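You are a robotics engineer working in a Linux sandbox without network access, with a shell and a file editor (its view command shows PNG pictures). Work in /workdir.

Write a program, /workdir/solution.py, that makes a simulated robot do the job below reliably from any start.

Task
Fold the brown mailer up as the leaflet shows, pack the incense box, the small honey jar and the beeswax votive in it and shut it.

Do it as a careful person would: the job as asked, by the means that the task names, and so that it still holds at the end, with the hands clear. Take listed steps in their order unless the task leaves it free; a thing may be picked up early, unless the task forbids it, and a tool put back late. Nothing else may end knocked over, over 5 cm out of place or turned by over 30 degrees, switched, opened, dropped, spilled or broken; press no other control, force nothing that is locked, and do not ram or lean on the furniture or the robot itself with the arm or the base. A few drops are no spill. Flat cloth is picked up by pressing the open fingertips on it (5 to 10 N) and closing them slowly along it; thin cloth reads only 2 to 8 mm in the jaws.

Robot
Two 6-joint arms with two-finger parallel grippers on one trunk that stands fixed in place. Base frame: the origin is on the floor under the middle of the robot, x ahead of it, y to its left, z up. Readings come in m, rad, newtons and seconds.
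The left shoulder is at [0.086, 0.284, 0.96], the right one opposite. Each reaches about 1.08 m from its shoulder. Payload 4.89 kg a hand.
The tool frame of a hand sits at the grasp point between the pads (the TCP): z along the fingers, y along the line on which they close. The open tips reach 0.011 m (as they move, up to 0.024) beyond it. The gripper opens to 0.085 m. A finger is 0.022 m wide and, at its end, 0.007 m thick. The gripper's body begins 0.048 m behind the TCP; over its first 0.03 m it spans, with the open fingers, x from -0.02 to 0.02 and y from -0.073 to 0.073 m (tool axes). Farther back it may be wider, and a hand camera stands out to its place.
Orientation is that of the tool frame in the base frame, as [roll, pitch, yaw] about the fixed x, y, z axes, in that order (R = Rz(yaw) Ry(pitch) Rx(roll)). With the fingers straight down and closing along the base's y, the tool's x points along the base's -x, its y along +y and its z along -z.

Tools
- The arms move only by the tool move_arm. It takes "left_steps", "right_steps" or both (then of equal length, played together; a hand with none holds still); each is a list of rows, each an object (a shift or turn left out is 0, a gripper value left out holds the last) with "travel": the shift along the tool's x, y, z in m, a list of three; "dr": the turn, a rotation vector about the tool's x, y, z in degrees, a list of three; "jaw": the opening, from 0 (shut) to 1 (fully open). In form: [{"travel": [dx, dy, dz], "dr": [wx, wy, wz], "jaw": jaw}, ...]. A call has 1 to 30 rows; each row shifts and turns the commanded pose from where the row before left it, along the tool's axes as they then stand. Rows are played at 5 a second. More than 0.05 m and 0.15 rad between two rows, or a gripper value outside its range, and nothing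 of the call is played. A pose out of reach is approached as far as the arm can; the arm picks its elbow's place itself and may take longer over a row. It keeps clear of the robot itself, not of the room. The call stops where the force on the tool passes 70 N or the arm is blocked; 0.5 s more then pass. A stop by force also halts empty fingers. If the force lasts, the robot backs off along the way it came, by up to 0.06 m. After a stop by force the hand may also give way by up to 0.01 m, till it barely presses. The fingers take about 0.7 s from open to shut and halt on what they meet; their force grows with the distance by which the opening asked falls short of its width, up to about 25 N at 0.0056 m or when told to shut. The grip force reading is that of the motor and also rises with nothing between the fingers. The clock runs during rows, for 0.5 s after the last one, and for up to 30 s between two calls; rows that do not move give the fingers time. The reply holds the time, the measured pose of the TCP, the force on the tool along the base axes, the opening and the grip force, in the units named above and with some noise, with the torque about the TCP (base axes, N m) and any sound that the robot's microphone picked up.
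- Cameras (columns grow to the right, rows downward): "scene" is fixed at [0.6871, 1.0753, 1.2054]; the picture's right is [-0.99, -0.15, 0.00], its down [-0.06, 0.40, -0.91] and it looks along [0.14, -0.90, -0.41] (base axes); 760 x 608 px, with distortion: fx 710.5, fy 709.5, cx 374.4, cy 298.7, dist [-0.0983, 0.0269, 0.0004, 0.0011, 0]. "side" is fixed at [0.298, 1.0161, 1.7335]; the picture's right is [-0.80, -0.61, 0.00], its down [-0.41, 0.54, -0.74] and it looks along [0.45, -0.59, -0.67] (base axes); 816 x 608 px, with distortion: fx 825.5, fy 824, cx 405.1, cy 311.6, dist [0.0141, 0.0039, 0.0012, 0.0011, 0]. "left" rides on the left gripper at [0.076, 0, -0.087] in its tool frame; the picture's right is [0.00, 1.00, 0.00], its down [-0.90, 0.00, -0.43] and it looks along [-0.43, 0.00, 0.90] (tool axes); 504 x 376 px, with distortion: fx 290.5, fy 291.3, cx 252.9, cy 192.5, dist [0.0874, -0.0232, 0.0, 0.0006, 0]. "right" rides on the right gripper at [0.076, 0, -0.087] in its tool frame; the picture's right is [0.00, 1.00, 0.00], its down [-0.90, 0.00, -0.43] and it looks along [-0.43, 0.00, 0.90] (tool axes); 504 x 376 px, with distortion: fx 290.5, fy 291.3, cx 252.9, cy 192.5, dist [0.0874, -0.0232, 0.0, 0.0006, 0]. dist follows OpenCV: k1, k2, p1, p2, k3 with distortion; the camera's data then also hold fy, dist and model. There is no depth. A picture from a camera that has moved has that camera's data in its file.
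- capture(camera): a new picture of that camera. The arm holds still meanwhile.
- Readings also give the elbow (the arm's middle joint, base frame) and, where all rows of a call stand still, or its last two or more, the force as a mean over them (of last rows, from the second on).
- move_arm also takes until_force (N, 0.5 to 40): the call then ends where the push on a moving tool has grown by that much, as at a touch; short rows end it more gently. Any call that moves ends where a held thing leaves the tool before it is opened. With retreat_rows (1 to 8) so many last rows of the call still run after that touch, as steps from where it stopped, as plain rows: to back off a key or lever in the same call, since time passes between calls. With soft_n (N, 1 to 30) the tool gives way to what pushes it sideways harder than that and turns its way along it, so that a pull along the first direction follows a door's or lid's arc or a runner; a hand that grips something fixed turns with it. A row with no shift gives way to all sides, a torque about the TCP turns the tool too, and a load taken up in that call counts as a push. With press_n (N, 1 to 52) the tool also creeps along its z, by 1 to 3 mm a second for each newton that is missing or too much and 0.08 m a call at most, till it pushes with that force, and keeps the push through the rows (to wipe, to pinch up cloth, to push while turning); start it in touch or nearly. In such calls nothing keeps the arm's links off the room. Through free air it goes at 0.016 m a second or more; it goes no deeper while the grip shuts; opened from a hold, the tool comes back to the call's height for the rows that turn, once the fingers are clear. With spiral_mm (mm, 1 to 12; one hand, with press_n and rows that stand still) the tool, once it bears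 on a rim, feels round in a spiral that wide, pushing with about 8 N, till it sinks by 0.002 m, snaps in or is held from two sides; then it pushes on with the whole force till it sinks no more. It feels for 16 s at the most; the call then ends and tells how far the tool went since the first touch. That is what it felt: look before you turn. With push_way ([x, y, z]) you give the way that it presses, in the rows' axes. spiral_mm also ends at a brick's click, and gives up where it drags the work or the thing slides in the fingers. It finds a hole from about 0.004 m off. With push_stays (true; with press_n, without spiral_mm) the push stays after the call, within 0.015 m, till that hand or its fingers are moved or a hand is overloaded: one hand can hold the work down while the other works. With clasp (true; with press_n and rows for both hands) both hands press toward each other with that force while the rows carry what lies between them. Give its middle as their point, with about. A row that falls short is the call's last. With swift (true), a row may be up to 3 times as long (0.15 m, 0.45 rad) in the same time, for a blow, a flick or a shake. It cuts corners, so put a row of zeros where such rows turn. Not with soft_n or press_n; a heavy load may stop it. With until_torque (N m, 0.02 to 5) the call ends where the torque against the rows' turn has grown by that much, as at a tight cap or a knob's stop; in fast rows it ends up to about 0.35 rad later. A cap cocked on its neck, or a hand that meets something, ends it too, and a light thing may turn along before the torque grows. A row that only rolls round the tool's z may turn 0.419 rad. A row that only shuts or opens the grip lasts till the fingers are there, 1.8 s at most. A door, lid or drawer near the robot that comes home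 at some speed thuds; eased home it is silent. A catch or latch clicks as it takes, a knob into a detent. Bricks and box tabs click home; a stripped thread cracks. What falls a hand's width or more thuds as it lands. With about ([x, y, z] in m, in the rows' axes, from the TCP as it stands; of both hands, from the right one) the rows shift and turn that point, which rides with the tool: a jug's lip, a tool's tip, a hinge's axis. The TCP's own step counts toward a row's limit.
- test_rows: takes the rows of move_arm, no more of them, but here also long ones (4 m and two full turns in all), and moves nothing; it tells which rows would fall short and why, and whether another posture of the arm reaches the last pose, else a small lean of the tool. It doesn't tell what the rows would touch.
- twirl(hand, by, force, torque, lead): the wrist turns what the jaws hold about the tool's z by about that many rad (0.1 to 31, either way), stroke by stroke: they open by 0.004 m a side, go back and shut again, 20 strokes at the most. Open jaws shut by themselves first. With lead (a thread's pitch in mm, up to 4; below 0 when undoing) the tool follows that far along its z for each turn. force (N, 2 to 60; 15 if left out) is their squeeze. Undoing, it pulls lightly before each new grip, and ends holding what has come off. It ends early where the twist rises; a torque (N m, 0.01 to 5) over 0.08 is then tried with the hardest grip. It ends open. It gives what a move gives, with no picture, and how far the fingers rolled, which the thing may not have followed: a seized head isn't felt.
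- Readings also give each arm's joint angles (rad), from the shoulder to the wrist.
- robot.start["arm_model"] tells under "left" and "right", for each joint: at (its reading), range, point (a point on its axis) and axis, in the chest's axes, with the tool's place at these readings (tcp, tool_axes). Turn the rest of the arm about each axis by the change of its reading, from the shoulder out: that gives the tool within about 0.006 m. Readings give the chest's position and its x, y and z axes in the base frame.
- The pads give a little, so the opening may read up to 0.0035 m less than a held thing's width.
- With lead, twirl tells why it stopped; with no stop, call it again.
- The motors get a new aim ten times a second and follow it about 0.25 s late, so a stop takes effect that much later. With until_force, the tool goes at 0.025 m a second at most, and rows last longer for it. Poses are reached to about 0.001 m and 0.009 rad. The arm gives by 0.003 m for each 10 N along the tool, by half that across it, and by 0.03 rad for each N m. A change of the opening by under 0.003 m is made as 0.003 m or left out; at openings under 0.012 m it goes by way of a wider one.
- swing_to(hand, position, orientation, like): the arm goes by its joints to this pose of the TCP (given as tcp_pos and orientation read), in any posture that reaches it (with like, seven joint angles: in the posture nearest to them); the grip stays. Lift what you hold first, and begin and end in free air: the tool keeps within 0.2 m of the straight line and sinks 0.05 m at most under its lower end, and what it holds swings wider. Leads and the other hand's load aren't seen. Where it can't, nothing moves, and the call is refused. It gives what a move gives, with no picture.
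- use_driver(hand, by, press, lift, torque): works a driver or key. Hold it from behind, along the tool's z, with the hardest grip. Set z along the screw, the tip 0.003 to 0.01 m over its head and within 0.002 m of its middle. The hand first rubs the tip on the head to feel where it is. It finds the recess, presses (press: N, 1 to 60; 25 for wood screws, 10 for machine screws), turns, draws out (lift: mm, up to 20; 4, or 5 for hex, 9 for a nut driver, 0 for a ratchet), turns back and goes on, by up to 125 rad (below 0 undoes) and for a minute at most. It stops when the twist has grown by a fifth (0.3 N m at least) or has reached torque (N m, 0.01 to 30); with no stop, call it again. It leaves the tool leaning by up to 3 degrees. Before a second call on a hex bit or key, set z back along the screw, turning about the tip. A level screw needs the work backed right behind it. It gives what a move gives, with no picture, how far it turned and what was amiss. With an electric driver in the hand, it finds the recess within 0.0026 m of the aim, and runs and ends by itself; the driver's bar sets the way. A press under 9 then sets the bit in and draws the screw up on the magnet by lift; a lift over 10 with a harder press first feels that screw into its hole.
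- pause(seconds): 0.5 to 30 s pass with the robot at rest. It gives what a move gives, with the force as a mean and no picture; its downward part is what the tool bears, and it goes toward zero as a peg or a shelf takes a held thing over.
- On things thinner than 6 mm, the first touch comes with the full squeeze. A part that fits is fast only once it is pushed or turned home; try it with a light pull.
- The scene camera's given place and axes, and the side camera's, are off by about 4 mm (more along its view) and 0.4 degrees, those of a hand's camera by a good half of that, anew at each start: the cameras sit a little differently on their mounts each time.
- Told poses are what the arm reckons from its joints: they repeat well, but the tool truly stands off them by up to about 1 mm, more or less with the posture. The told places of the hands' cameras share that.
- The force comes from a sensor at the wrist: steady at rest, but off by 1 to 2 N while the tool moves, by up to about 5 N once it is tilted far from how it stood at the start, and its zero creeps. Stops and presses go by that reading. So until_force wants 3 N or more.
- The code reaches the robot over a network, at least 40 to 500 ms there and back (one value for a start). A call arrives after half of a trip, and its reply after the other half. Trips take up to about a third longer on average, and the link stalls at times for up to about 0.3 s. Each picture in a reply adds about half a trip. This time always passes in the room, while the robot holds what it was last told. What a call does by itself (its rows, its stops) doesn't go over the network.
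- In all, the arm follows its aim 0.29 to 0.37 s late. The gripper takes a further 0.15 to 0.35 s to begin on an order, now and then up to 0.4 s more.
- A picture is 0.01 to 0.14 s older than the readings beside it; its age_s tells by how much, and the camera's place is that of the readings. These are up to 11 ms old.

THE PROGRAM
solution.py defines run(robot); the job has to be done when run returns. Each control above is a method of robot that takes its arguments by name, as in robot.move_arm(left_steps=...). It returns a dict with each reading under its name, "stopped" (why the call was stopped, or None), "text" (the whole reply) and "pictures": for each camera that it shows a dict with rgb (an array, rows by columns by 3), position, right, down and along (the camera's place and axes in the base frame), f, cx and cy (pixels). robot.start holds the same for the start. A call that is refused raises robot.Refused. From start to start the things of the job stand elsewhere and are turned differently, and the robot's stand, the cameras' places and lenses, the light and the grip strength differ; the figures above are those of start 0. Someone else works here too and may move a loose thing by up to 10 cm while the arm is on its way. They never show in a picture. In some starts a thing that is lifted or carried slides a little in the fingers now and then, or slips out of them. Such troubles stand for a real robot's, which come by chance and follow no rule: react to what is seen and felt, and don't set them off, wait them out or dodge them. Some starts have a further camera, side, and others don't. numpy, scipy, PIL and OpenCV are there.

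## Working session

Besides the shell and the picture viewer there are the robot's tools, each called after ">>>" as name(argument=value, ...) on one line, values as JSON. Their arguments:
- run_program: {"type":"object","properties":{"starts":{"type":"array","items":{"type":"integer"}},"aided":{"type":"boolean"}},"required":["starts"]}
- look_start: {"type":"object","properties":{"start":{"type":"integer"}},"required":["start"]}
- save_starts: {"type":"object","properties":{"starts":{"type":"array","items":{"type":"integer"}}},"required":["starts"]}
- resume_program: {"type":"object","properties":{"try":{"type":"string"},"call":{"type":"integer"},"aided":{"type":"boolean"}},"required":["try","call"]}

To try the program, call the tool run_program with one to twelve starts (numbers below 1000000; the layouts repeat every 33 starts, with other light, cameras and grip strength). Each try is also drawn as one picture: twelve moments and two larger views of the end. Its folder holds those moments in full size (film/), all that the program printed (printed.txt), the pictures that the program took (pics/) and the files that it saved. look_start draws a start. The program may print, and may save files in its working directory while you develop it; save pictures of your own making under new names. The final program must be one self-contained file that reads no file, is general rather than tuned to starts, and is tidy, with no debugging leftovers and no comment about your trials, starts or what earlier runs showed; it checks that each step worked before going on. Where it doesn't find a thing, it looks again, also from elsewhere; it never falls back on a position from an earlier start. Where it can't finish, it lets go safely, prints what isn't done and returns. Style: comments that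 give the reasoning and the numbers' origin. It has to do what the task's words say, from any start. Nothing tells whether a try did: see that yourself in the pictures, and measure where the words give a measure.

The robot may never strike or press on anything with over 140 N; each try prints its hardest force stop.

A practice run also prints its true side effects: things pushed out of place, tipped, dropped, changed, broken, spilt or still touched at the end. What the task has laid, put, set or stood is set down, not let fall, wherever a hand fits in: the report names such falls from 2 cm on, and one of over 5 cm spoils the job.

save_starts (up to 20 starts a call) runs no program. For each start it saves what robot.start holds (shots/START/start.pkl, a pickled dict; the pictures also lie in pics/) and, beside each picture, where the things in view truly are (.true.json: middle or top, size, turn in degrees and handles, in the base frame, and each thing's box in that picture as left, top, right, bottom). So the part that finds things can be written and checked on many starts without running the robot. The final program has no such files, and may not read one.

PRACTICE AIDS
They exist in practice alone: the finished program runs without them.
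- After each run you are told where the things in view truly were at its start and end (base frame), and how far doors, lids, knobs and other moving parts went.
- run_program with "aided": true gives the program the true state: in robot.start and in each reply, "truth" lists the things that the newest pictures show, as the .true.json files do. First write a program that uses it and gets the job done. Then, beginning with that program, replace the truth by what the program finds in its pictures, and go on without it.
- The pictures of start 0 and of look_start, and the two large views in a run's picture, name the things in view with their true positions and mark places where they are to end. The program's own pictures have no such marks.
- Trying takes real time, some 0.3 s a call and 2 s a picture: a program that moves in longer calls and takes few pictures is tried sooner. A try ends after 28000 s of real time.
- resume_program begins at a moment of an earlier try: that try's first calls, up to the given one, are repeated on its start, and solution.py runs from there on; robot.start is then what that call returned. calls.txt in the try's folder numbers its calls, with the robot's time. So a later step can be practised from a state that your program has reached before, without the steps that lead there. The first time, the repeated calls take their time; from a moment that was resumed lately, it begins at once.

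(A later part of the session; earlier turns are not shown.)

```bash
cd /workdir && sed -n '/=== flap/,$p' runs/044_start17/log.txt | sed -E 's/ [LR](top|inner)=[^ ]+//g; s/TRUE.*//' | cut -c1-170 | head -40; for s in 52 19 23 31; do sed -n '/=== flap/,$p' runs/044_start$s/log.txt | grep -E "^(pinch|flap bent|wings in|astride|low)" | cut -c1-150; done;  sed -n '/=== pack/,/=== left/p' runs/044_start31/log.txt | grep -E "INJECT|^set|^slide|retry" | cut -c1-100
```

```text
=== flap #392
pressed #398 t=925  | r F[-2  1 21] e[ 1  1 12] g72.0
pinch #401 t=934  | l F[1 1 0] e[-1 -1  0] g2.7
flap bent #402 t=939 back=84 lid=-20 flap=109 | l F[-3  4  6] e[-2 -1  4] g2.7 | r F[-1  1 21] e[ 2  1 11] g72.0
   STOP: 945.4 stopped in row 2 (right hand): the held thing left the tool ['until', 'attempt', 'bend', 'lift']
look #410 t=953 (694,97,-90) err(-0.8,-0.4,-0.3) lid=-3/-4 flap=57/58
=== shut #410
pressed #416 t=970  | r F[-3  0 22] e[ 1  1 10] g72.5
wings in #418 t=977 lid=36 | l F[3 0 3] e[0 0 1] g74.0 | r F[-2  0 22] e[ 1  1 10] g72.5
astride #419 t=981 lid=33 flap=109 | l F[7 3 8] e[1 0 4] g54.8 | r F[-3  0 22] e[ 1  1 10] g72.5
flap in #420 t=983 lid=48 flap=110 | l F[ 3  5 12] e[0 0 6] g54.5 | r F[-3  0 22] e[ 1  1 10] g72.5
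home #421 t=986 back=86 lid=87 flap=33 | l F[-8  4 11] e[-3 -1  5] g80.0 | r F[-3  1 21] e[ 1  1 10] g72.5
   STOP: 987.7 stopped in row 2 (right hand): the held thing left the tool ['until', 'attempt', 'tuck', 'lift']
look #427 t=995 (716,96,-90) err(-0.8,-1.0,-0.3) back=90/86 lid=48/48 flap=39/37 
again #427 t=995 
pressed #433 t=1010 back=90 | r F[-2  2 22] e[ 1  0 12] g72.0
wings in #435 t=1017 back=91 | l F[1 0 0] e[-1  0  1] g72.5 | r F[-2  2 22] e[ 1  0 12] g72.0
astride #436 t=1021 box off(7,1,-3) tilt 0 lid=72 flap=58 | l F[-8  5  3] e[-3  0  2] g31.5 | r F[ 2  0 19] e[ 1  0 11] g72.0
flap in #437 t=1022 box off(8,1,-3) tilt 0 lid=86 flap=56 | l F[-7  5  2] e[-4  1  2] g31.2 | r F[ 2  0 19] e[ 1  0 11] g72.0
home #438 t=1027 box off(8,1,-3) tilt 0 back=91 lid=87 flap=30 | l F[-1  2 19] e[ 0  0 10] g51.2 | r F[ 2  0 19] e[ 1  0 11] g72.0
   STOP: 1028.3 stopped in row 2 (left hand): the held thing left the tool ['until', 'attempt', 'tuck', 'lift']
look #444 t=1036 (722,97,-93) err(-2.0,-0.5,-0.4) back=90/91 flap=43/43 
again #444 t=1036 
pressed #450 t=1051  | r F[ 0  1 22] e[ 1  0 11] g72.0
wings in #452 t=1058  | l F[ 1 -1  1] e[1 0 0] g73.2 | r F[ 0  0 21] e[ 1  0 11] g72.0
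astride #453 t=1062 lid=70 flap=46 | l F[0 2 1] e[1 0 0] g30.5 | r F[ 0  0 21] e[ 1  0 11] g72.0
flap in #454 t=1064 lid=84 flap=46 | l F[0 4 2] e[0 1 0] g30.5 | r F[ 0  0 21] e[ 1  0 11] g72.0
home #455 t=1068 lid=87 flap=36 | l F[-1  2 19] e[ 1  0 10] g52.5 | r F[ 0  0 20] e[ 1  0 11] g72.0
   STOP: 1069.6 stopped in row 2 (left hand): the held thing left the tool ['until', 'attempt', 'tuck', 'lift']
look #461 t=1078 (721,97,-93) err(-1.6,-0.8,-0.1)
again #461 t=1078 
Traceback (most recent call last):
  File "solution.py", line 1786, in run
    step()
    ~~~~^^
  File "solution.py", line 1535, in shut
    self.until(lambda: self.fold("lid") > 65 and down(), tuck, {"lid": (0, 30, 48, 70, 90), "tuck flap": (56, 88)})
    ~~~~~~~~~~^^^^^^^^^^^^^^^^^^^^^^^^^^^^^^^^^^^^^^^^^^^^^^^^^^^^^^^^^^^^^^^^^^^^^^^^^^^^^^^^^^^^^^^^^^^^^^^^^^^^^
  File "solution.py", line 1266, in until
    raise Trouble(self.trouble)
pinch #415 t=811  | l F[0 0 1] e[-1 -1  0] g2.8
flap bent #416 t=815 back=84 lid=-22 flap=110 | l F[-1 -3  7] e[-1 -1  3] g2.8 | r F[-1  0 20] e[ 2  0 11] g72.0
wings in #431 t=846 lid=36 | l F[2 1 2] e[0 0 1] g72.5 | r F[-2 -1 21] e[ 1  0 11] g72.5
astride #432 t=850 lid=47 flap=122 | l F[-4  0  5] e[-2  0  3] g30.0 | r F[-2 -1 21] e[ 0  0 11] g72.5
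low look 86.29881408939713 #444 t=867 
pinch #375 t=746  | l F[1 2 2] e[0 0 0] g2.8
flap bent #376 t=750 box off(3,-0,-1) tilt 0 back=84 lid=-22 flap=110 | l F[-1 -1 11] e[0 0 3] g2.8 | r F[ 0 -2 20] e[ 1  1 11] g72.8
wings in #392 t=783 lid=37 | l F[ 3 -1  3] e[0 0 2] g73.2 | r F[ 0 -2 21] e[ 1  0 10] g72.8
astride #393 t=786 lid=48 flap=116 | l F[-4 -2  7] e[-2  0  3] g30.4 | r F[ 0 -2 20] e[ 1  0 10] g72.8
low look 86.54962663804432 #405 t=804 
pinch #379 t=744  | l F[-2  1  2] e[1 0 1] g2.7
flap bent #380 t=748 box off(2,1,0) tilt 0 back=84 lid=-21 flap=110 | l F[-1 -2  3] e[ 0 -1  3] g2.7 | r F[-1  0 19] e[ 2  0 11] g73.5
wings in #396 t=779 lid=36 | l F[0 1 3] e[0 0 3] g73.5 | r F[-2  0 20] e[ 1  1 11] g74.1
astride #397 t=783 lid=47 flap=116 | l F[-4 -1  4] e[-3  0  3] g31.2 | r F[-2  1 19] e[ 1  1 11] g74.1
low look 86.97105058810158 #409 t=800 
pinch #408 t=885  | l F[0 1 0] e[0 0 0] g2.8
flap bent #409 t=889 box off(2,2,-0) tilt 0 back=84 lid=-20 flap=109 | l F[-4  3  5] e[-1  0  4] g2.8 | r F[-1 -2 18] e[ 2  0 11] g72.8
wings in #425 t=924 lid=37 | l F[2 0 2] e[0 0 1] g72.8 | r F[-4 -2 20] e[ 1  1 11] g72.5
astride #426 t=928 lid=48 flap=118 | l F[-4  1  4] e[-3  0  2] g30.5 | r F[-4 -2 20] e[ 0  1 11] g72.5
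low look 86.9276245450706 #438 t=948 
   INJECT drop incense box at [25.  2. 94.]
retry after: injected #236 t=518 
set incense box -1.7 #249 t=544  | r F[-1  0  2] e[0 0 0] g41.2
retry after: the votive didn't come between the fingers #266 t=582 
   INJECT drop votive at [-245.   -2.  114.]
retry after: injected #282 t=617 
set votive 0.7 #297 t=651  | l F[-1  0  1] e[0 0 0] g41.2
   INJECT drop honey jar at [-64. -12. 121.]
retry after: injected #314 t=687 
slide honey jar (np.float64(3.7143309557911173), 'left', 180, 10) by [ 15.  -53.4   0. ] #319 t=693 
set honey jar -0.2 #367 t=781  | l F[0 0 0] e[0 0 0] g45.6
```

```bash
cd /workdir && wc -l dev/*.py && cat dev/b.sh
```

```text
    10 dev/brief.py
    25 dev/cam.py
   116 dev/chk.py
   288 dev/core.py
   125 dev/dbg.py
     1 dev/e0.py
    24 dev/e1.py
    16 dev/e10.py
    12 dev/e11.py
    22 dev/e12.py
    14 dev/e13.py
    10 dev/e14.py
    11 dev/e15.py
     6 dev/e16.py
    34 dev/e2.py
    12 dev/e3.py
    38 dev/e4.py
    21 dev/e5.py
     7 dev/e6.py
    21 dev/e7.py
    24 dev/e8.py
    10 dev/e9.py
    14 dev/film.py
   725 dev/job.py
   566 dev/job_041.py
   700 dev/job_043.py
   312 dev/job_old.py
    26 dev/kin0.py
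    93 dev/lib0.py
   144 dev/poses.py
     9 dev/rec.py
   391 dev/see.py
   391 dev/see_043.py
  4218 total
#!/bin/bash
# b.sh [until-step] [run_dir step]: build the practice version, optionally to resume at a step of an earlier run
cd /workdir; cat dev/{core,see,poses,job,chk,dbg}.py > solution.py
[ -n "$1" ] && [ "$1" != - ] && echo "UNTIL='$1'" >> solution.py
[ -n "$2" ] && python3 -c "
import json,sys
s=[s for s in json.load(open('runs/$2/states.json')) if s['step']=='$3'][-1];print('resume $2 call',s['call'],file=sys.stderr);print('RESUME=',repr(s))" >> solution.py
[ -n "$CHECK" ] && echo "CHECK=True" >> solution.py
[ -n "$INJECT" ] && echo "INJECT=$INJECT" >> solution.py
python3 -m py_compile solution.py
```

```bash
cd /workdir && cat dev/core.py
```

```text
import re
from collections import namedtuple
from contextlib import suppress
from copy import copy
from itertools import chain, product

import numpy as np
import cv2
from scipy.spatial.transform import Rotation as Rot

HANDS = ("left", "right")
X, Y, Z = np.eye(3)


def unit(v):
    v = np.asarray(v, float)
    return v / np.linalg.norm(v)


def rot(axis, degrees):
    return Rot.from_rotvec(unit(axis) * np.radians(degrees)).as_matrix()


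def aim(z, y):
    """Tool axes with the fingers along z, closing as nearly as may be along y."""
    z = unit(z)
    y = unit(np.asarray(y, float) - z * np.dot(y, z))
    return np.column_stack([np.cross(y, z), y, z])


def wrap(degrees):
    return (degrees + 180.0) % 360.0 - 180.0


def sind(a):
    return np.sin(np.radians(a))


def cosd(a):
    return np.cos(np.radians(a))


def heading(degrees):
    return np.array([cosd(degrees), sind(degrees), 0.0])


class Trouble(Exception):
    pass


UPPER_ARM, FOREARM, WRIST_OFFSET, WRIST_LINK, TOOL_LENGTH = 425.0, 392.0, 134.0, 100.0, 242.0
SHOULDER = np.array([60.0, 420.0, 960.0])
JOINT_LOW = np.array([-2.9, -1.6, 0.25, -1.1, 0.17, -2.98])
JOINT_HIGH = np.array([2.9, 1.9, 2.8, 4.7, 2.9, 2.98])


def joints_for(hand, p, R):
    mirror = np.array([1.0, 1.0 if hand == "left" else -1.0, 1.0])
    x, z = mirror * R[:, 0], mirror * R[:, 2]
    wrist = mirror * p - z * TOOL_LENGTH - SHOULDER
    radius = np.hypot(wrist[0], wrist[1])
    if radius < WRIST_OFFSET + 20:
        return None
    heading = np.arctan2(wrist[1], wrist[0]) + np.arcsin(WRIST_OFFSET / radius)
    out = np.array([np.cos(heading), np.sin(heading), 0.0])
    across = np.array([-out[1], out[0], 0.0])
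    pitch = np.arctan2(-z @ out, -z[2])
    link = out * np.cos(pitch) - Z * np.sin(pitch)
    far, high = (wrist - link * WRIST_LINK) @ out, (wrist - link * WRIST_LINK)[2]
    c = (far ** 2 + high ** 2 - UPPER_ARM ** 2 - FOREARM ** 2) / (2 * UPPER_ARM * FOREARM)
    if abs(c) > 1:
        return None
    elbow = np.arccos(c)
    shoulder = np.arctan2(far, high) - np.arctan2(FOREARM * np.sin(elbow), UPPER_ARM + FOREARM * c)
    return np.array([-heading, shoulder, elbow, (shoulder + elbow - pitch + 1.335) % (2 * np.pi) - 1.335,
                     np.arccos(np.clip(-z @ across, -1, 1)), np.arctan2(x @ np.cross(z, link), -x @ link)])


def reachable(hand, p, R):
    q = joints_for(hand, p, R)
    return q is not None and bool(np.all((q > JOINT_LOW) & (q < JOINT_HIGH)))


def within_reach(hand, p, R):
    """The place drawn in toward the arm's shoulder, level, as far as it takes for the hand to get there."""
    inward = unit((SHOULDER * [1, 1 if hand == "left" else -1, 1] - p) * [1, 1, 0])
    return next((p + inward * d for d in range(0, 300, 5) if reachable(hand, p + inward * d, R)), p)


def tip_reach(gap):
    """How far the tips stand beyond the TCP: they ride on 57 mm links."""
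    return np.sqrt(57.0 ** 2 - (gap / 2 - 6.0) ** 2) - 33.3


def tip_corners(gap):
    """The corners of both fingertips, in the tool frame."""
    t = tip_reach(gap)
    return np.array([[sx * x, sy * y, t - back] for sx in (-1, 1) for sy in (-1, 1)
                     for x, y, back in ((8.5, gap / 2 + 7, 0), (11, gap / 2 + 7, 2), (7.5, gap / 2 + 13, 9))])


def touching(point, R, push, gap=0.0):
    """The TCP's place at which the middle of the tips lies over `point`, seen along `push`, and they just touch it."""
    push = unit(push)
    middle = R @ [0, 0, tip_reach(gap)]
    lead = np.max(tip_corners(gap) @ R.T @ push) - middle @ push
    return point - middle - push * lead


class Arms:
    def __init__(self, robot):
        self.robot = robot
        self.read = dict(robot.start)
        self.goal = {h: self.pose(h) for h in HANDS}
        self.gap = {h: min(85.0, self.opening(h)) for h in HANDS}
        self.clicks = 0

    def pose(self, hand):
        return (np.array(self.read[hand + "_tcp_pos"]) * 1000,
                Rot.from_euler("xyz", self.read[hand + "_orientation"]).as_matrix())

    def force(self, hand):
        return np.array(self.read[hand + "_contact_force"])

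    def opening(self, hand):
        return self.read[hand + "_finger_gap"] * 1000

    def rows(self, paths, step, turn=8.0):
        """Cut equally long lists of (place, axes, gap) into poses that are one row apart."""
        rows = {h: [] for h in paths}
        last = {h: (*self.goal[h], self.gap[h]) for h in paths}
        for ways in zip(*paths.values()):
            legs = {}
            count = 1
            for h, way in zip(paths, ways):
                p, R, gap = (*way, None)[:3]
                spin = Rot.from_matrix(last[h][1].T @ R).as_rotvec()
                legs[h] = (np.asarray(p, float), spin, last[h][2] if gap is None else gap)
                count = max(count, np.linalg.norm(p - last[h][0]) / step, np.degrees(np.linalg.norm(spin)) / turn)
            count = int(np.ceil(count - 1e-6))
            for h, (p, spin, gap) in legs.items():
                p0, R0, gap0 = last[h]
                for k in np.arange(1, count + 1) / count:
                    rows[h].append((p0 + (p - p0) * k, R0 @ Rot.from_rotvec(spin * k).as_matrix(), gap0 + (gap - gap0) * k))
                last[h] = rows[h][-1]
        return rows

    def move(self, paths, step=40.0, turn=8.0, carrying=False, **options):
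        """Play the paths; True if they ran to their end, False if until_force ended them."""
        rows = self.rows(paths, step, turn)
        for h, poses in rows.items():
            for p, R, _ in poses:
                if not reachable(h, p, R):
                    raise Trouble(f"the {h} hand can't reach {np.round(p)} {np.round(R[:, 2], 2)} {joints_for(h, p, R)}")
        slips = 0
        while any(rows.values()):
            steps, before = {}, (dict(self.goal), dict(self.gap))
            for h, poses in rows.items():
                p0, R0 = self.goal[h]
                steps[h + "_steps"] = []
                for p, R, gap in poses[:30]:
                    row = {"travel": (R0.T @ (p - p0) / 1000).tolist(),
                           "dr": Rot.from_matrix(R0.T @ R).as_rotvec(degrees=True).tolist()}
                    if abs(gap - self.gap[h]) > 1e-6:
                        row["jaw"] = float(np.clip(gap / 85, 0, 1))
                        self.gap[h] = gap
                    steps[h + "_steps"].append(row)
                    p0, R0 = p, R
                self.goal[h] = (p0, R0)
            try:
                self.read.update(self.robot.move_arm(**steps, **options))
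            except self.robot.Refused as refusal:
                self.goal, self.gap = before
                raise Trouble(refusal) from None
            stopped = self.read["stopped"]
            self.clicks += sum(line.count("click") for line in self.read["text"].split("\n") if line.startswith("heard"))
            self.note(stopped)
            if stopped:
                # A stop makes the measured pose the commanded one for both hands, so a hand that pressed has let up.
                held = {h: (*self.goal[h], self.gap[h]) for h in HANDS if h not in rows}
                self.goal = {h: self.pose(h) for h in HANDS}
                if "as much as was asked" in stopped:
                    return False
                if "left the tool" not in stopped:
                    raise Trouble(stopped)
                if carrying:
                    raise Slip(stopped)
                # Card that slides off a finger counts as a lost load too: go on from the row that was cut short.
                row = re.search(r"row (\d+)", stopped)
                done = max(int(row.group(1)) - 1, 0) if row else 30
                if (slips := slips + 1) > 6:
                    raise Trouble(stopped)
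                rest = {h: poses[min(done, len(poses) - 1):] for h, poses in rows.items()}
                count = len(next(iter(rest.values())))
                rows = self.rows({**rest, **{h: [pose] * count for h, pose in held.items()}}, step, turn)
                continue
            for h in rows:
                off = np.linalg.norm(self.pose(h)[0] - self.goal[h][0])
                if "out of reach" in self.read["text"] or off > 15 + 0.5 * np.linalg.norm(self.force(h)):
                    self.goal[h] = self.pose(h)
                    raise Trouble(f"the {h} hand ended {off:.0f} mm short")
            rows = {h: poses[30:] for h, poses in rows.items()}
        return True

    def note(self, stopped):
        pass

    def go(self, hand, p, R=None, gap=None, **options):
        return self.move({hand: [(p, self.goal[hand][1] if R is None else R, gap)]}, **options)

    def shift(self, hand, by, **options):
        return self.go(hand, self.goal[hand][0] + by, **options)

    def rest(self, hand, gap=None, rows=2):
        self.move({hand: [(*self.goal[hand], gap)] * rows})


class Slip(Trouble):
    pass


# ---------------------------------------------------------------- the blank
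CARD = 3.0
HALF_LENGTH, HALF_WIDTH, WALL, WALL_TOP, INNER, LID, FLAP = 103.2, 52.6, 61.0, 7.0, 60.0, 101.6, 55.3
EAR_HINGE, WING_HINGE = 99.8, 91.6


def _mirrored(half):
    return half + [(-x, y) for x, y in reversed(half)]


def _panels():
    """name: (parent, a point of the crease, its axis, outline), all as the blank lies flat."""
    back, lid, top = HALF_WIDTH + WALL, HALF_WIDTH + WALL + LID, HALF_LENGTH + WALL
    ear = [(EAR_HINGE, 55.3), (145, 55.3), (148.5, 59), (148.5, 96), (124, 110), (EAR_HINGE, 111.5)]
    wing = [(WING_HINGE, 116), (100, 117.5), (110, 121.5), (120, 128), (131, 139.5), (140, 152), (146, 163), (146, 186),
            (141, 194), (WING_HINGE, 211)]
    panels = {
        "base": (None, (0, 0), X, _mirrored([(HALF_LENGTH, -HALF_WIDTH), (HALF_LENGTH, HALF_WIDTH)])),
        "front wall": ("base", (0, -HALF_WIDTH), -X,
                       _mirrored([(0.1, -103), (7, -106), (10.5, -back), (100.5, -back), (100.5, -HALF_WIDTH)])),
        "back wall": ("base", (0, HALF_WIDTH), X, _mirrored([(100.5, HALF_WIDTH), (100.5, back)])),
        "lid": ("back wall", (0, back), X, _mirrored([(92.5, back), (92.5, lid)])),
        "tuck flap": ("lid", (0, lid), X, _mirrored([(87.5, lid), (87.5, 251), (85.5, 260), (78, 268), (68, lid + FLAP)])),
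    }
    for name, s in (("left ", -1), ("right ", 1)):
        def put(part, parent, x, outline):
            panels[name + part] = (parent, (s * x, 0), -s * Y, [(s * u, v) for u, v in outline])
        put("front ear", "front wall", EAR_HINGE, [(x, -y) for x, y in ear])
        put("back ear", "back wall", EAR_HINGE, ear)
        put("lid wing", "lid", WING_HINGE, wing)
        put("outer wall", "base", HALF_LENGTH, [(HALF_LENGTH, -53), (top + 1, -54), (top + 1, 54), (HALF_LENGTH, 53)])
        put("wall top", name + "outer wall", top, [(top, -50), (top + WALL_TOP, -50), (top + WALL_TOP, 50), (top, 50)])
        end = top + WALL_TOP + INNER
        put("inner wall", name + "wall top", top + WALL_TOP, [(top + WALL_TOP, -50), (end, -47), (end, 47), (top + WALL_TOP, 50)])
    return panels


PANELS = _panels()


def panel_frames(angles):
    """For each panel (R, t): the flat blank's point (x, y, 0) goes to R p + t in the mailer's frame, z = 0 on the table."""
    frames = {}
    for name, (parent, at, axis, _) in PANELS.items():
        if parent is None:
            frames[name] = (np.eye(3), Z * CARD / 2)
            continue
        R, t = frames[parent]
        fold, at = rot(axis, angles.get(name, 0.0)), np.array([*at, 0.0])
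        frames[name] = (R @ fold, t + R @ (at - fold @ at))
    return frames


class Place:
    """Where the mailer stands: x along its length, y toward the lid, the origin on the table under its middle."""

    def __init__(self, x, y, yaw, z=740.0):
        self.origin, self.yaw, self.R = np.array([x, y, z], float), yaw, rot(Z, yaw)

    def at(self, p):
        return self.origin + np.asarray(p, float) @ self.R.T

    def local(self, p):
        return (np.asarray(p, float) - self.origin) @ self.R

    def path(self, poses):
        return [(self.at(p), self.R @ R, *gap) for p, R, *gap in poses]
```

```bash
cd /workdir && sed -n 1,380p dev/job.py
```

```text
# ---------------------------------------------------------------- the bench
GIVE = 2.4
PIVOT, SWEEP = np.array([0, 25.0, 0]), 258.0
SIGN = {"left": 1, "right": -1}


def other(hand):
    return HANDS[hand == "left"]


class Bench:
    """What is known about the table and the things on it, and how the hands get about and look there."""

    def __init__(self, robot):
        self.robot, self.arms = robot, Arms(robot)
        self.cameras = {h: Camera() for h in HANDS}
        self.mailer, self.locked, self.goods, self.packed, self.views = {"z": USUAL_TABLE}, set(), {}, set(), []
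        self.edge = self.lane = self.trouble = None

    @property
    def table(self):
        return self.mailer["z"]

    @property
    def place(self):
        return Place(*(self.mailer[k] for k in ("x", "y", "yaw", "z")))

    @property
    def hands(self):
        """The nearer arm, which gets the longer reaches, and the other one."""
        return HANDS if self.lane > 0 else HANDS[::-1]

    def fold(self, name):
        return self.mailer.get(name, 0.0)

    def side_of(self, hand):
        """+1 if that arm is on the side of the mailer's +x."""
        return 1 if self.place.R[1, 0] * SIGN[hand] > 0 else -1

    def hand_for(self, point):
        return HANDS[int(point[1] < self.lane)]

    def world(self, hand, poses):
        return self.place.path(mirror(self.side_of(hand), poses))

    def play(self, hand, poses, **options):
        return self.arms.move({hand: self.world(hand, poses)}, **options)

    def travel(self, targets, height=None):
        """Up to that height over the table, across and down again; targets is {hand: (place, axes, gap)}."""
        z = self.table + (height or (275 if self.fold("back wall") > 20 else 120))
        paths = {}
        for h, (p, R, gap) in targets.items():
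            p0, R0 = self.arms.goal[h]
            paths[h] = [(np.r_[p0[:2], max(p0[2], z)], R0), (np.r_[p[:2], max(p[2], z)], R, gap), (p, R)]
        self.arms.move({h: [(within_reach(h, p, R), R, gap) for p, R, gap in rows[:-1]] + rows[-1:]
                        for h, rows in self.arms.rows(paths, 35.0).items()})

    def approach(self, hand, pose, height=None):
        self.travel({hand: self.world(hand, [pose])[0]}, height)

    def aside(self, *hands):
        self.travel({h: (np.array([self.edge - 70, self.lane + SIGN[h] * 330, self.table + 300]), DOWN, None) for h in hands})

    def press(self, spots, force):
        """Set fingertips down with that force; spots is {hand: (the TCP's place at the touch, axes, gap)}."""
        arms = self.arms
        self.travel({h: (p + Z * 8, R, gap) for h, (p, R, gap) in spots.items()})
        zero = {h: arms.force(h) for h in spots}
        arms.move({h: [(p - Z, R)] for h, (p, R, _) in spots.items()}, step=4)
        for _ in range(6):
            felt = {h: arms.force(h) - zero[h] for h in spots}
            if all(f[2] > 0.85 * force and np.hypot(*f[:2]) < 1.5 + 0.12 * force for f in felt.values()):
                break
            steps = {h: np.r_[f[:2] * 0.25, -min((force - f[2]) / GIVE, 4 if f[2] < 2 else 14)] for h, f in felt.items()}
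            arms.move({h: [(arms.goal[h][0] + d, arms.goal[h][1])] for h, d in steps.items()}, step=5)
        self.note("pressed", *spots)
        if any(f[2] < 0.5 * force or abs(arms.pose(h)[0][2] - spots[h][0][2]) > 10 for h, f in felt.items()):
            raise Trouble("the fingertips didn't land where they should")

    def lift(self, *hands, by=40):
        arms = self.arms
        arms.move({h: [(within_reach(h, arms.pose(h)[0] + Z * up, arms.goal[h][1]), arms.goal[h][1]) for up in (3, by)] for h in hands})

    def drag(self, ways, force):
        """Pressed fingertips take what lies under them along; ways is {hand: [(point, axes), ...]}. Gives the height felt."""
        arms = self.arms
        self.press({h: (touching(*way[0], -Z), way[0][1], 0.0) for h, way in ways.items()}, force)
        arms.move({h: [(p + arms.goal[h][0] - way[0][0], R) for p, R in way[1:]] for h, way in ways.items()}, step=15)
        felt = np.mean([(tip_corners(0) @ R.T + p)[:, 2].min() for p, R in map(arms.pose, ways)])
        self.lift(*ways)
        return felt

    def withdraw(self):
        """Free both hands from whatever they touch: loosen a grip and draw back along the fingers."""
        arms = self.arms
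        for h in HANDS:
            p, R = arms.pose(h)
            if arms.opening(h) > arms.gap[h] + 1.5:
                arms.move({h: [(p, R, arms.opening(h) + 12)] * 3})
        for h in sorted(HANDS, key=lambda h: -arms.pose(h)[0][2]):
            p, R = arms.pose(h)
            if p[2] < self.table + 270:
                arms.go(h, within_reach(h, p - R[:, 2] * 60, R), R, step=15)

    def attempt(self, action, *args):
        """Whether the action ran through; if not, the hands are drawn back and the reason is kept."""
        try:
            action(*args)
            return True
        except Trouble as trouble:
            self.trouble = trouble
            self.note(f"retry after: {trouble}")
            self.withdraw()
            return False

    # ------------------------------------------------------------ looking
    def glance(self, *hands):
        arms = self.arms
        arms.move({h: [arms.goal[h]] for h in hands})
        return [View(self.robot.capture(camera=h)["pictures"][h], self.cameras[h], (*arms.pose(h), arms.opening(h))) for h in hands]

    def surveys(self):
        """Sets of four pictures from high up, each of which covers all that the arms can reach."""
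        for x in (656.0, 600.0, 720.0):
            self.views = []
            for y in (170, 520):
                self.travel({h: (np.array([x, SIGN[h] * y, self.table + 395]), leaning(-X, 7), 85.0) for h in HANDS}, 300)
                self.views += self.glance(*HANDS)
            yield self.views

    def watches(self):
        """Pairs of pictures of the lane, each from another spot."""
        for shift in ((0, 0, 0), (-60, 0, 60), (40, 0, 40)):
            self.travel({h: (np.array([self.edge + 121, self.lane + SIGN[h] * 115, self.table + 315]) + shift,
                             rot(X, -14 * SIGN[h]) @ DOWN, 85.0) for h in HANDS})
            self.views = self.glance(*HANDS)
            yield self.views

    def goods_in_view(self, known):
        return find_goods(self.views, self.mailer, known, np.arange(self.edge + 10, 1200, 3), np.arange(-950, 950, 3))

    def find_things(self):
        for views in self.surveys():
            guess, _ = search_mailer(views, self.mailer, np.arange(-180, 180, 5), np.arange(500, 1150, 6), np.arange(-750, 750, 6))
            state, agree, share = fit(views, mailer_shape, guess, {"x": 20, "y": 20, "z": 25, "yaw": 5}, card_maps)
            if agree > 150 and share > 0.4:
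                self.mailer, self.edge = state, table_edge(views, state["z"]) or self.edge
                self.goods.update(self.goods_in_view({}) if self.edge else {})
                if len(self.goods) == len(GOODS):
                    self.lane = np.copysign(100.0, state["y"])
                    self.note(f"found {share:.2f}")
                    return
        raise Trouble("the flat mailer, the three goods and the table's edge weren't all found")

    def look(self, choices=None):
        """Measure where the mailer stands and how its folds are; `choices` lists the angles that a fold may now have."""
        choices = {name: angles for name, angles in (choices or {}).items() if name not in self.locked}
        loose = {name: 8.0 for name in PANELS if name in self.mailer and name not in self.locked}
        if "back wall" in self.mailer:
            loose["lid"] = 3.0
        for views in chain(self.watches(), self.surveys()):
            if state := locate_mailer(views, self.mailer, loose, choices):
                self.mailer = state
                self.note("look")
                return
        raise Trouble("the mailer is lost from sight")

    def calibrate(self):
        """A camera's error on its mount turns with the hand, so turned views of one blank tell it from the blank's place."""
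        views = list(self.views)
        for turn, y, z in ((80, 190, 190), (-80, 175, 170)):
            self.travel({h: (np.array([self.edge + 135, self.lane + SIGN[h] * y, self.table + z]), rot(Z, -SIGN[h] * turn) @ DOWN, 85.0)
                         for h in HANDS})
            views += self.glance(*HANDS)
        state, _, share = fit(views, mailer_shape, self.mailer, {"x": 10, "y": 10, "yaw": 3}, card_maps, calibrate=True)
        if share < 0.7:
            for camera in self.cameras.values():
                camera.mount = np.zeros(6)
            raise Trouble("the pictures of the blank don't agree")
        self.mailer, self.edge = state, table_edge(views[:2], self.table) or self.edge
        self.note(f"calibrated {share:.2f}")


# ---------------------------------------------------------------- the goods
PACKING_LEAN = 10.0
SLOTS = {INCENSE: (-25.0, 4.0), VOTIVE: (0.0, 20.0), JAR: (50.0, -11.0)}
TRAY = [((s * 100, 0, 0), (5.5, 54, 65)) for s in (-1, 1)] + [((0, -HALF_WIDTH, 0), (105, 2, 63)), ((0, HALF_WIDTH, 0), (148, 4, 222))]
Grasp = namedtuple("Grasp", "hand toward lean width gap")


def radius_of(name):
    return np.linalg.norm(GOODS[name][0], axis=1).max()


class Packer(Bench):
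    def foot(self, name):
        return np.array([self.goods[name]["x"], self.goods[name]["y"], self.table + CARD * self.in_tray(name)])

    def in_tray(self, name):
        x, y, _ = self.place.local([self.goods[name]["x"], self.goods[name]["y"], 0])
        return bool(self.locked) and abs(x) < HALF_LENGTH and abs(y) < HALF_WIDTH

    def stowed(self, name):
        """Whether the thing stands in the tray clear of where the wings and the flap go down."""
        x, y, _ = self.place.local(_corners(good_shape(name)(self.goods[name]))).T
        return self.in_tray(name) and abs(x).max() < WING_HINGE - 3 and y.min() > 9 - HALF_WIDTH

    def clearance(self, points, but):
        """How near each point is to the tray, and to the goods but that one."""
        points = np.asarray(points, float)
        gaps = [np.full(points.shape[:-1], np.inf)]
        for name in self.goods.keys() - {but}:
            inside = Place(*self.foot(name)[:2], self.goods[name]["yaw"], self.foot(name)[2]).local(points)
            half = np.r_[np.max(GOODS[name][0], 0), GOODS[name][1]]
            gaps.append(np.linalg.norm(np.maximum(abs(inside) - half, 0), axis=-1))
        if self.fold("back wall") > 20:
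            gaps += [np.linalg.norm(np.maximum(abs(self.place.local(points) - middle) - half, 0), axis=-1) for middle, half in TRAY]
        return np.min(gaps, 0)

    def plan_grasp(self, name, hand, packing=False):
        """The best way for that hand to take a thing, or None; to pack, only one lean and width will do."""
        foot, yaw, width = self.foot(name), self.goods[name]["yaw"], GOODS[name][2]
        ways = [(t, width) for t in range(0, 360, 10)]
        if name == INCENSE:
            ways = [(yaw, width), (yaw + 180, width)] + ([] if packing else [(yaw + 90, 70.0), (yaw - 90, 70.0)])
        options = []
        for (toward, width), lean, spare in product(ways, [PACKING_LEAN] if packing else [10, 20, 30, 38], (28, 9)):
            p, R = grasp_pose(name, foot, toward, lean, width)
            if not all(reachable(hand, p + d, R) for d in (-Z * 5, R[:, 2] * 8 + Z * 55, R[:, 2] * -80 + Z * 20)):
                continue
            gap, q = min(width + spare, 85.0), joints_for(hand, p, R)
            clear = self.clearance([hand_outline(gap) @ R.T + p - R[:, 2] * back for back in (0, 20, 45, 80)], name).min()
            if clear > 1 and abs(q[5]) < 2.6:
                cost = lean / 12 + abs(q[5]) + max(18 - clear, 0) / 4 + (width > 60) * 1.5 + max(0.8 - q[2], 0) * 4 + (spare < 20) * 3
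                options.append((cost, Grasp(hand, wrap(toward), lean, width, gap)))
        return min(options)[1] if options else None

    def find_again(self, name):
        """Look for one of the goods about the mailer, then all over the table."""
        self.look()
        for tried, _ in enumerate(chain([self.views], self.surveys())):
            # At the last, the others' places are in doubt as well.
            if found := self.goods_in_view(self.goods if tried < 3 else {}).get(name):
                self.goods[name] = found
                self.note(f"refound {name} {found['merit']:.2f}")
                return
        raise Trouble(f"the {name} is lost from sight")

    def grasp(self, name, plan):
        """Look at the thing from close by and take it; False if it isn't where the plan had it."""
        arms, (hand, toward, lean, width, gap), was = self.arms, plan, self.goods[name]
        p, R = grasp_pose(name, self.foot(name), toward, lean, width)
        self.aside(other(hand))
        self.travel({hand: (p - R[:, 2] * 80 + Z * 20, R, gap if self.in_tray(name) else 85.0)})
        # From here the front wall hides part of what is in the tray, which has just been seen from above anyway.
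        if not self.in_tray(name):
            now = find_goods(self.glance(hand), self.mailer, self.goods, *(np.arange(-150, 151, 3) + was[k] for k in "xy")).get(name)
            if now is None:
                raise Trouble(f"the {name} isn't where it was")
            self.goods[name], turned = now, wrap(2 * (now["yaw"] - was["yaw"])) / 2 * (name == INCENSE)
            self.note(f"close look at {name} {now['merit']:.2f}")
            if apart(now, was) > 9 or abs(turned) > 8:
                return False
            p, R = grasp_pose(name, self.foot(name), toward + turned, lean, width)
        arms.move({hand: [(p - R[:, 2] * back, R, gap) for back in (70, 55, 55)]})
        if arms.go(hand, p, step=5, until_force=6):
            arms.rest(hand, width - 8, rows=4)
            self.note(f"gripped {name}", hand)
            if width - 4.5 < arms.opening(hand) < width + 3:
                return True
            arms.rest(hand, gap, rows=3)
        raise Trouble(f"the {name} didn't come between the fingers")

    def carry(self, name, plan, way, toward):
        """Take the held thing's foot through the points of `way`, stand it on the last and let go."""
        arms, hand = self.arms, plan.hand
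        p, R = grasp_pose(name, way[-1], toward, plan.lean, plan.width)
        start, R0 = arms.goal[hand]
        path = [(start + way[0] - self.foot(name), R0), *((p + point - way[-1], R) for point in way[1:-1])]
        try:
            arms.move({hand: path}, step=30, carrying=True)
            if arms.opening(hand) < plan.width - 4.5:
                raise Slip(f"the {name} left the fingers")
            if arms.go(hand, p + Z * 12, step=5, until_force=6, carrying=True):
                arms.go(hand, p - Z * 8, step=1.5, until_force=3, carrying=True)
            self.note(f"set {name} {arms.pose(hand)[0][2] - p[2]:.1f}", hand)
            if arms.pose(hand)[0][2] > p[2] + 14:
                raise Trouble(f"the {name} met something on the way down")
            self.goods[name].update(x=way[-1][0], y=way[-1][1], yaw=toward + 90 * (plan.width > 60))
        except Slip:
            self.note("slip")
            raise
        except Trouble:
            # Still held, it goes back the way it came and is stood where it was.
            reached = np.argmin([np.linalg.norm(point - arms.pose(hand)[0]) for point, _ in path])
            with suppress(Trouble):
                arms.move({hand: path[reached::-1]}, step=30)
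            arms.go(hand, np.r_[arms.goal[hand][0][:2], start[2] - 8], step=2.5, until_force=4)
            raise
        finally:
            arms.rest(hand, plan.width + 7, rows=4)
            self.lift(hand, by=50)

    def carrying_height(self, name, way):
        """A thing that slips should have little way to fall, so it stays low unless another stands in the way."""
        crowded = any(distance_to_path(self.foot(n), way) < 115 and not self.in_tray(n) for n in self.goods if n != name)
        return Z * (52 if crowded else 14)

    def slide(self, name, to):
        """Draw a thing that can't be gripped where it stands by the fingertips on its top; False if there is no way to."""
        by = to - self.foot(name)
        top = self.foot(name) + Z * GOODS[name][1] + unit(by) * (15 if name == INCENSE else 0)
        options = []
        for hand, toward, lean in product(HANDS, range(0, 360, 15), (10, 30, 48)):
            R = leaning(heading(toward), lean)
            poses = [(touching(top + by * k, R, -Z), R) for k in (0, 0.5, 1)]
            if all(reachable(hand, p + Z * up, R) for p, _ in poses for up in (-8, 10)) and abs(joints_for(hand, *poses[0])[5]) < 2.6:
                clear = self.clearance([hand_outline(0) @ R.T + p + Z * up for p, _ in poses for up in (0, 30, 60)], name).min()
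                options += [(lean / 12 + max(18 - clear, 0) / 4 + (hand != self.hand_for(top)) * 9, hand, toward, lean)] * int(clear > 2)
        if not options:
            return False
        _, hand, toward, lean = min(options)
        R, holder = leaning(heading(toward), lean), other(hand)
        self.note(f"slide {name} {min(options)} by {by}")
        self.aside(*HANDS)
        if self.in_tray(name):
            self.press({holder: self.world(holder, [wall_top_pose()])[0]}, 20)
        self.drag({hand: [(top, R), (top + by, R)]}, 6)
        self.find_again(name)
        return True

    def parking_spots(self, name, keep_off):
        """Bare spots of table, nearest first, from which the thing can be packed; keep_off(points) rules others out."""
        views, radius = self.views if len(self.views) == 4 else next(self.surveys()), radius_of(name)
        spots = grid(np.arange(self.edge + 70, 1000, 15), np.arange(-750, 750, 15), self.table).reshape(-1, 3)
        ring = np.array([heading(t) * r for t in range(0, 360, 30) for r in (radius / 2, radius + 22)])
        bare = carve(views, spots[:, None] + ring, lambda v: ~v.table).mean(1) < -0.9
        spots = spots[bare & ~keep_off(spots) & (self.clearance(spots, name) > radius + 55)]
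        spots = spots[np.argsort(np.linalg.norm(spots - self.foot(name), axis=1) + 0.5 * spots[:, 0])]
        return [s for s in spots if reachable(self.hand_for(s), *grasp_pose(name, s + X * 25 + Z * 60, 180, PACKING_LEAN, 45))]

    def park(self, name, keep_off):
        """One go at bringing the thing to a free spot."""
        foot, spots = self.foot(name), self.parking_spots(name, keep_off)
        plans = {h: self.plan_grasp(name, h) for h in HANDS}
        for spot in spots:
            if plan := plans[self.hand_for(spot)]:
                # Held across its length, the incense box has to be set down with the hand turned aside.
                toward = 180 if plan.width < 60 else 90 * SIGN[plan.hand]
                low = self.carrying_height(name, [foot, spot])
                passing = self.clearance(np.linspace(foot, spot, 30) + low, name)
                if reachable(plan.hand, *grasp_pose(name, spot + Z * 55, toward, plan.lean, plan.width)) and passing.min() > min(passing[0] - 3, 60 - low[2]):
                    self.note(f"park {name} {plan} at {spot}")
                    if self.grasp(name, plan):
                        self.carry(name, plan, [self.foot(name) + low, spot + low, spot], toward)
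                    return
        for spot in spots:
            to = foot + unit(spot - foot) * min(np.linalg.norm(spot - foot), 90)
            passing = self.clearance(np.linspace(foot, to, 10), name)
            if passing.min() > min(passing[0] - 3, radius_of(name) + 5) and self.slide(name, to):
                return
        raise Trouble(f"the {name} can't be brought to a free spot")

    def swept(self, points, radius):
        """Which points the blank comes nearer to than that, as it slides to the lane and is turned there."""
        near = distance_to_path(points, [(self.edge + 100, self.lane), (self.edge + 175, self.lane)]) < SWEEP + radius
        if self.fold("back wall") > 20:
            return near
        outline = _corners(mailer_shape(self.mailer))[::3, :2]
        by = np.array([self.edge + 130, self.lane]) - self.place.at(PIVOT)[:2]
        return near | (distance_to_path(np.asarray(points)[..., None, :2] - outline, [(0, 0), by]).min(-1) < radius)

    def clear_room(self):
        """Move aside those goods that stand where the blank and the hands have to go."""
        for name, seen in self.goods_in_view(self.goods).items():
            if seen["merit"] > 0.5 and 15 < apart(seen, self.goods[name]) < 130:
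                self.note(f"retry: {name} moved")
```

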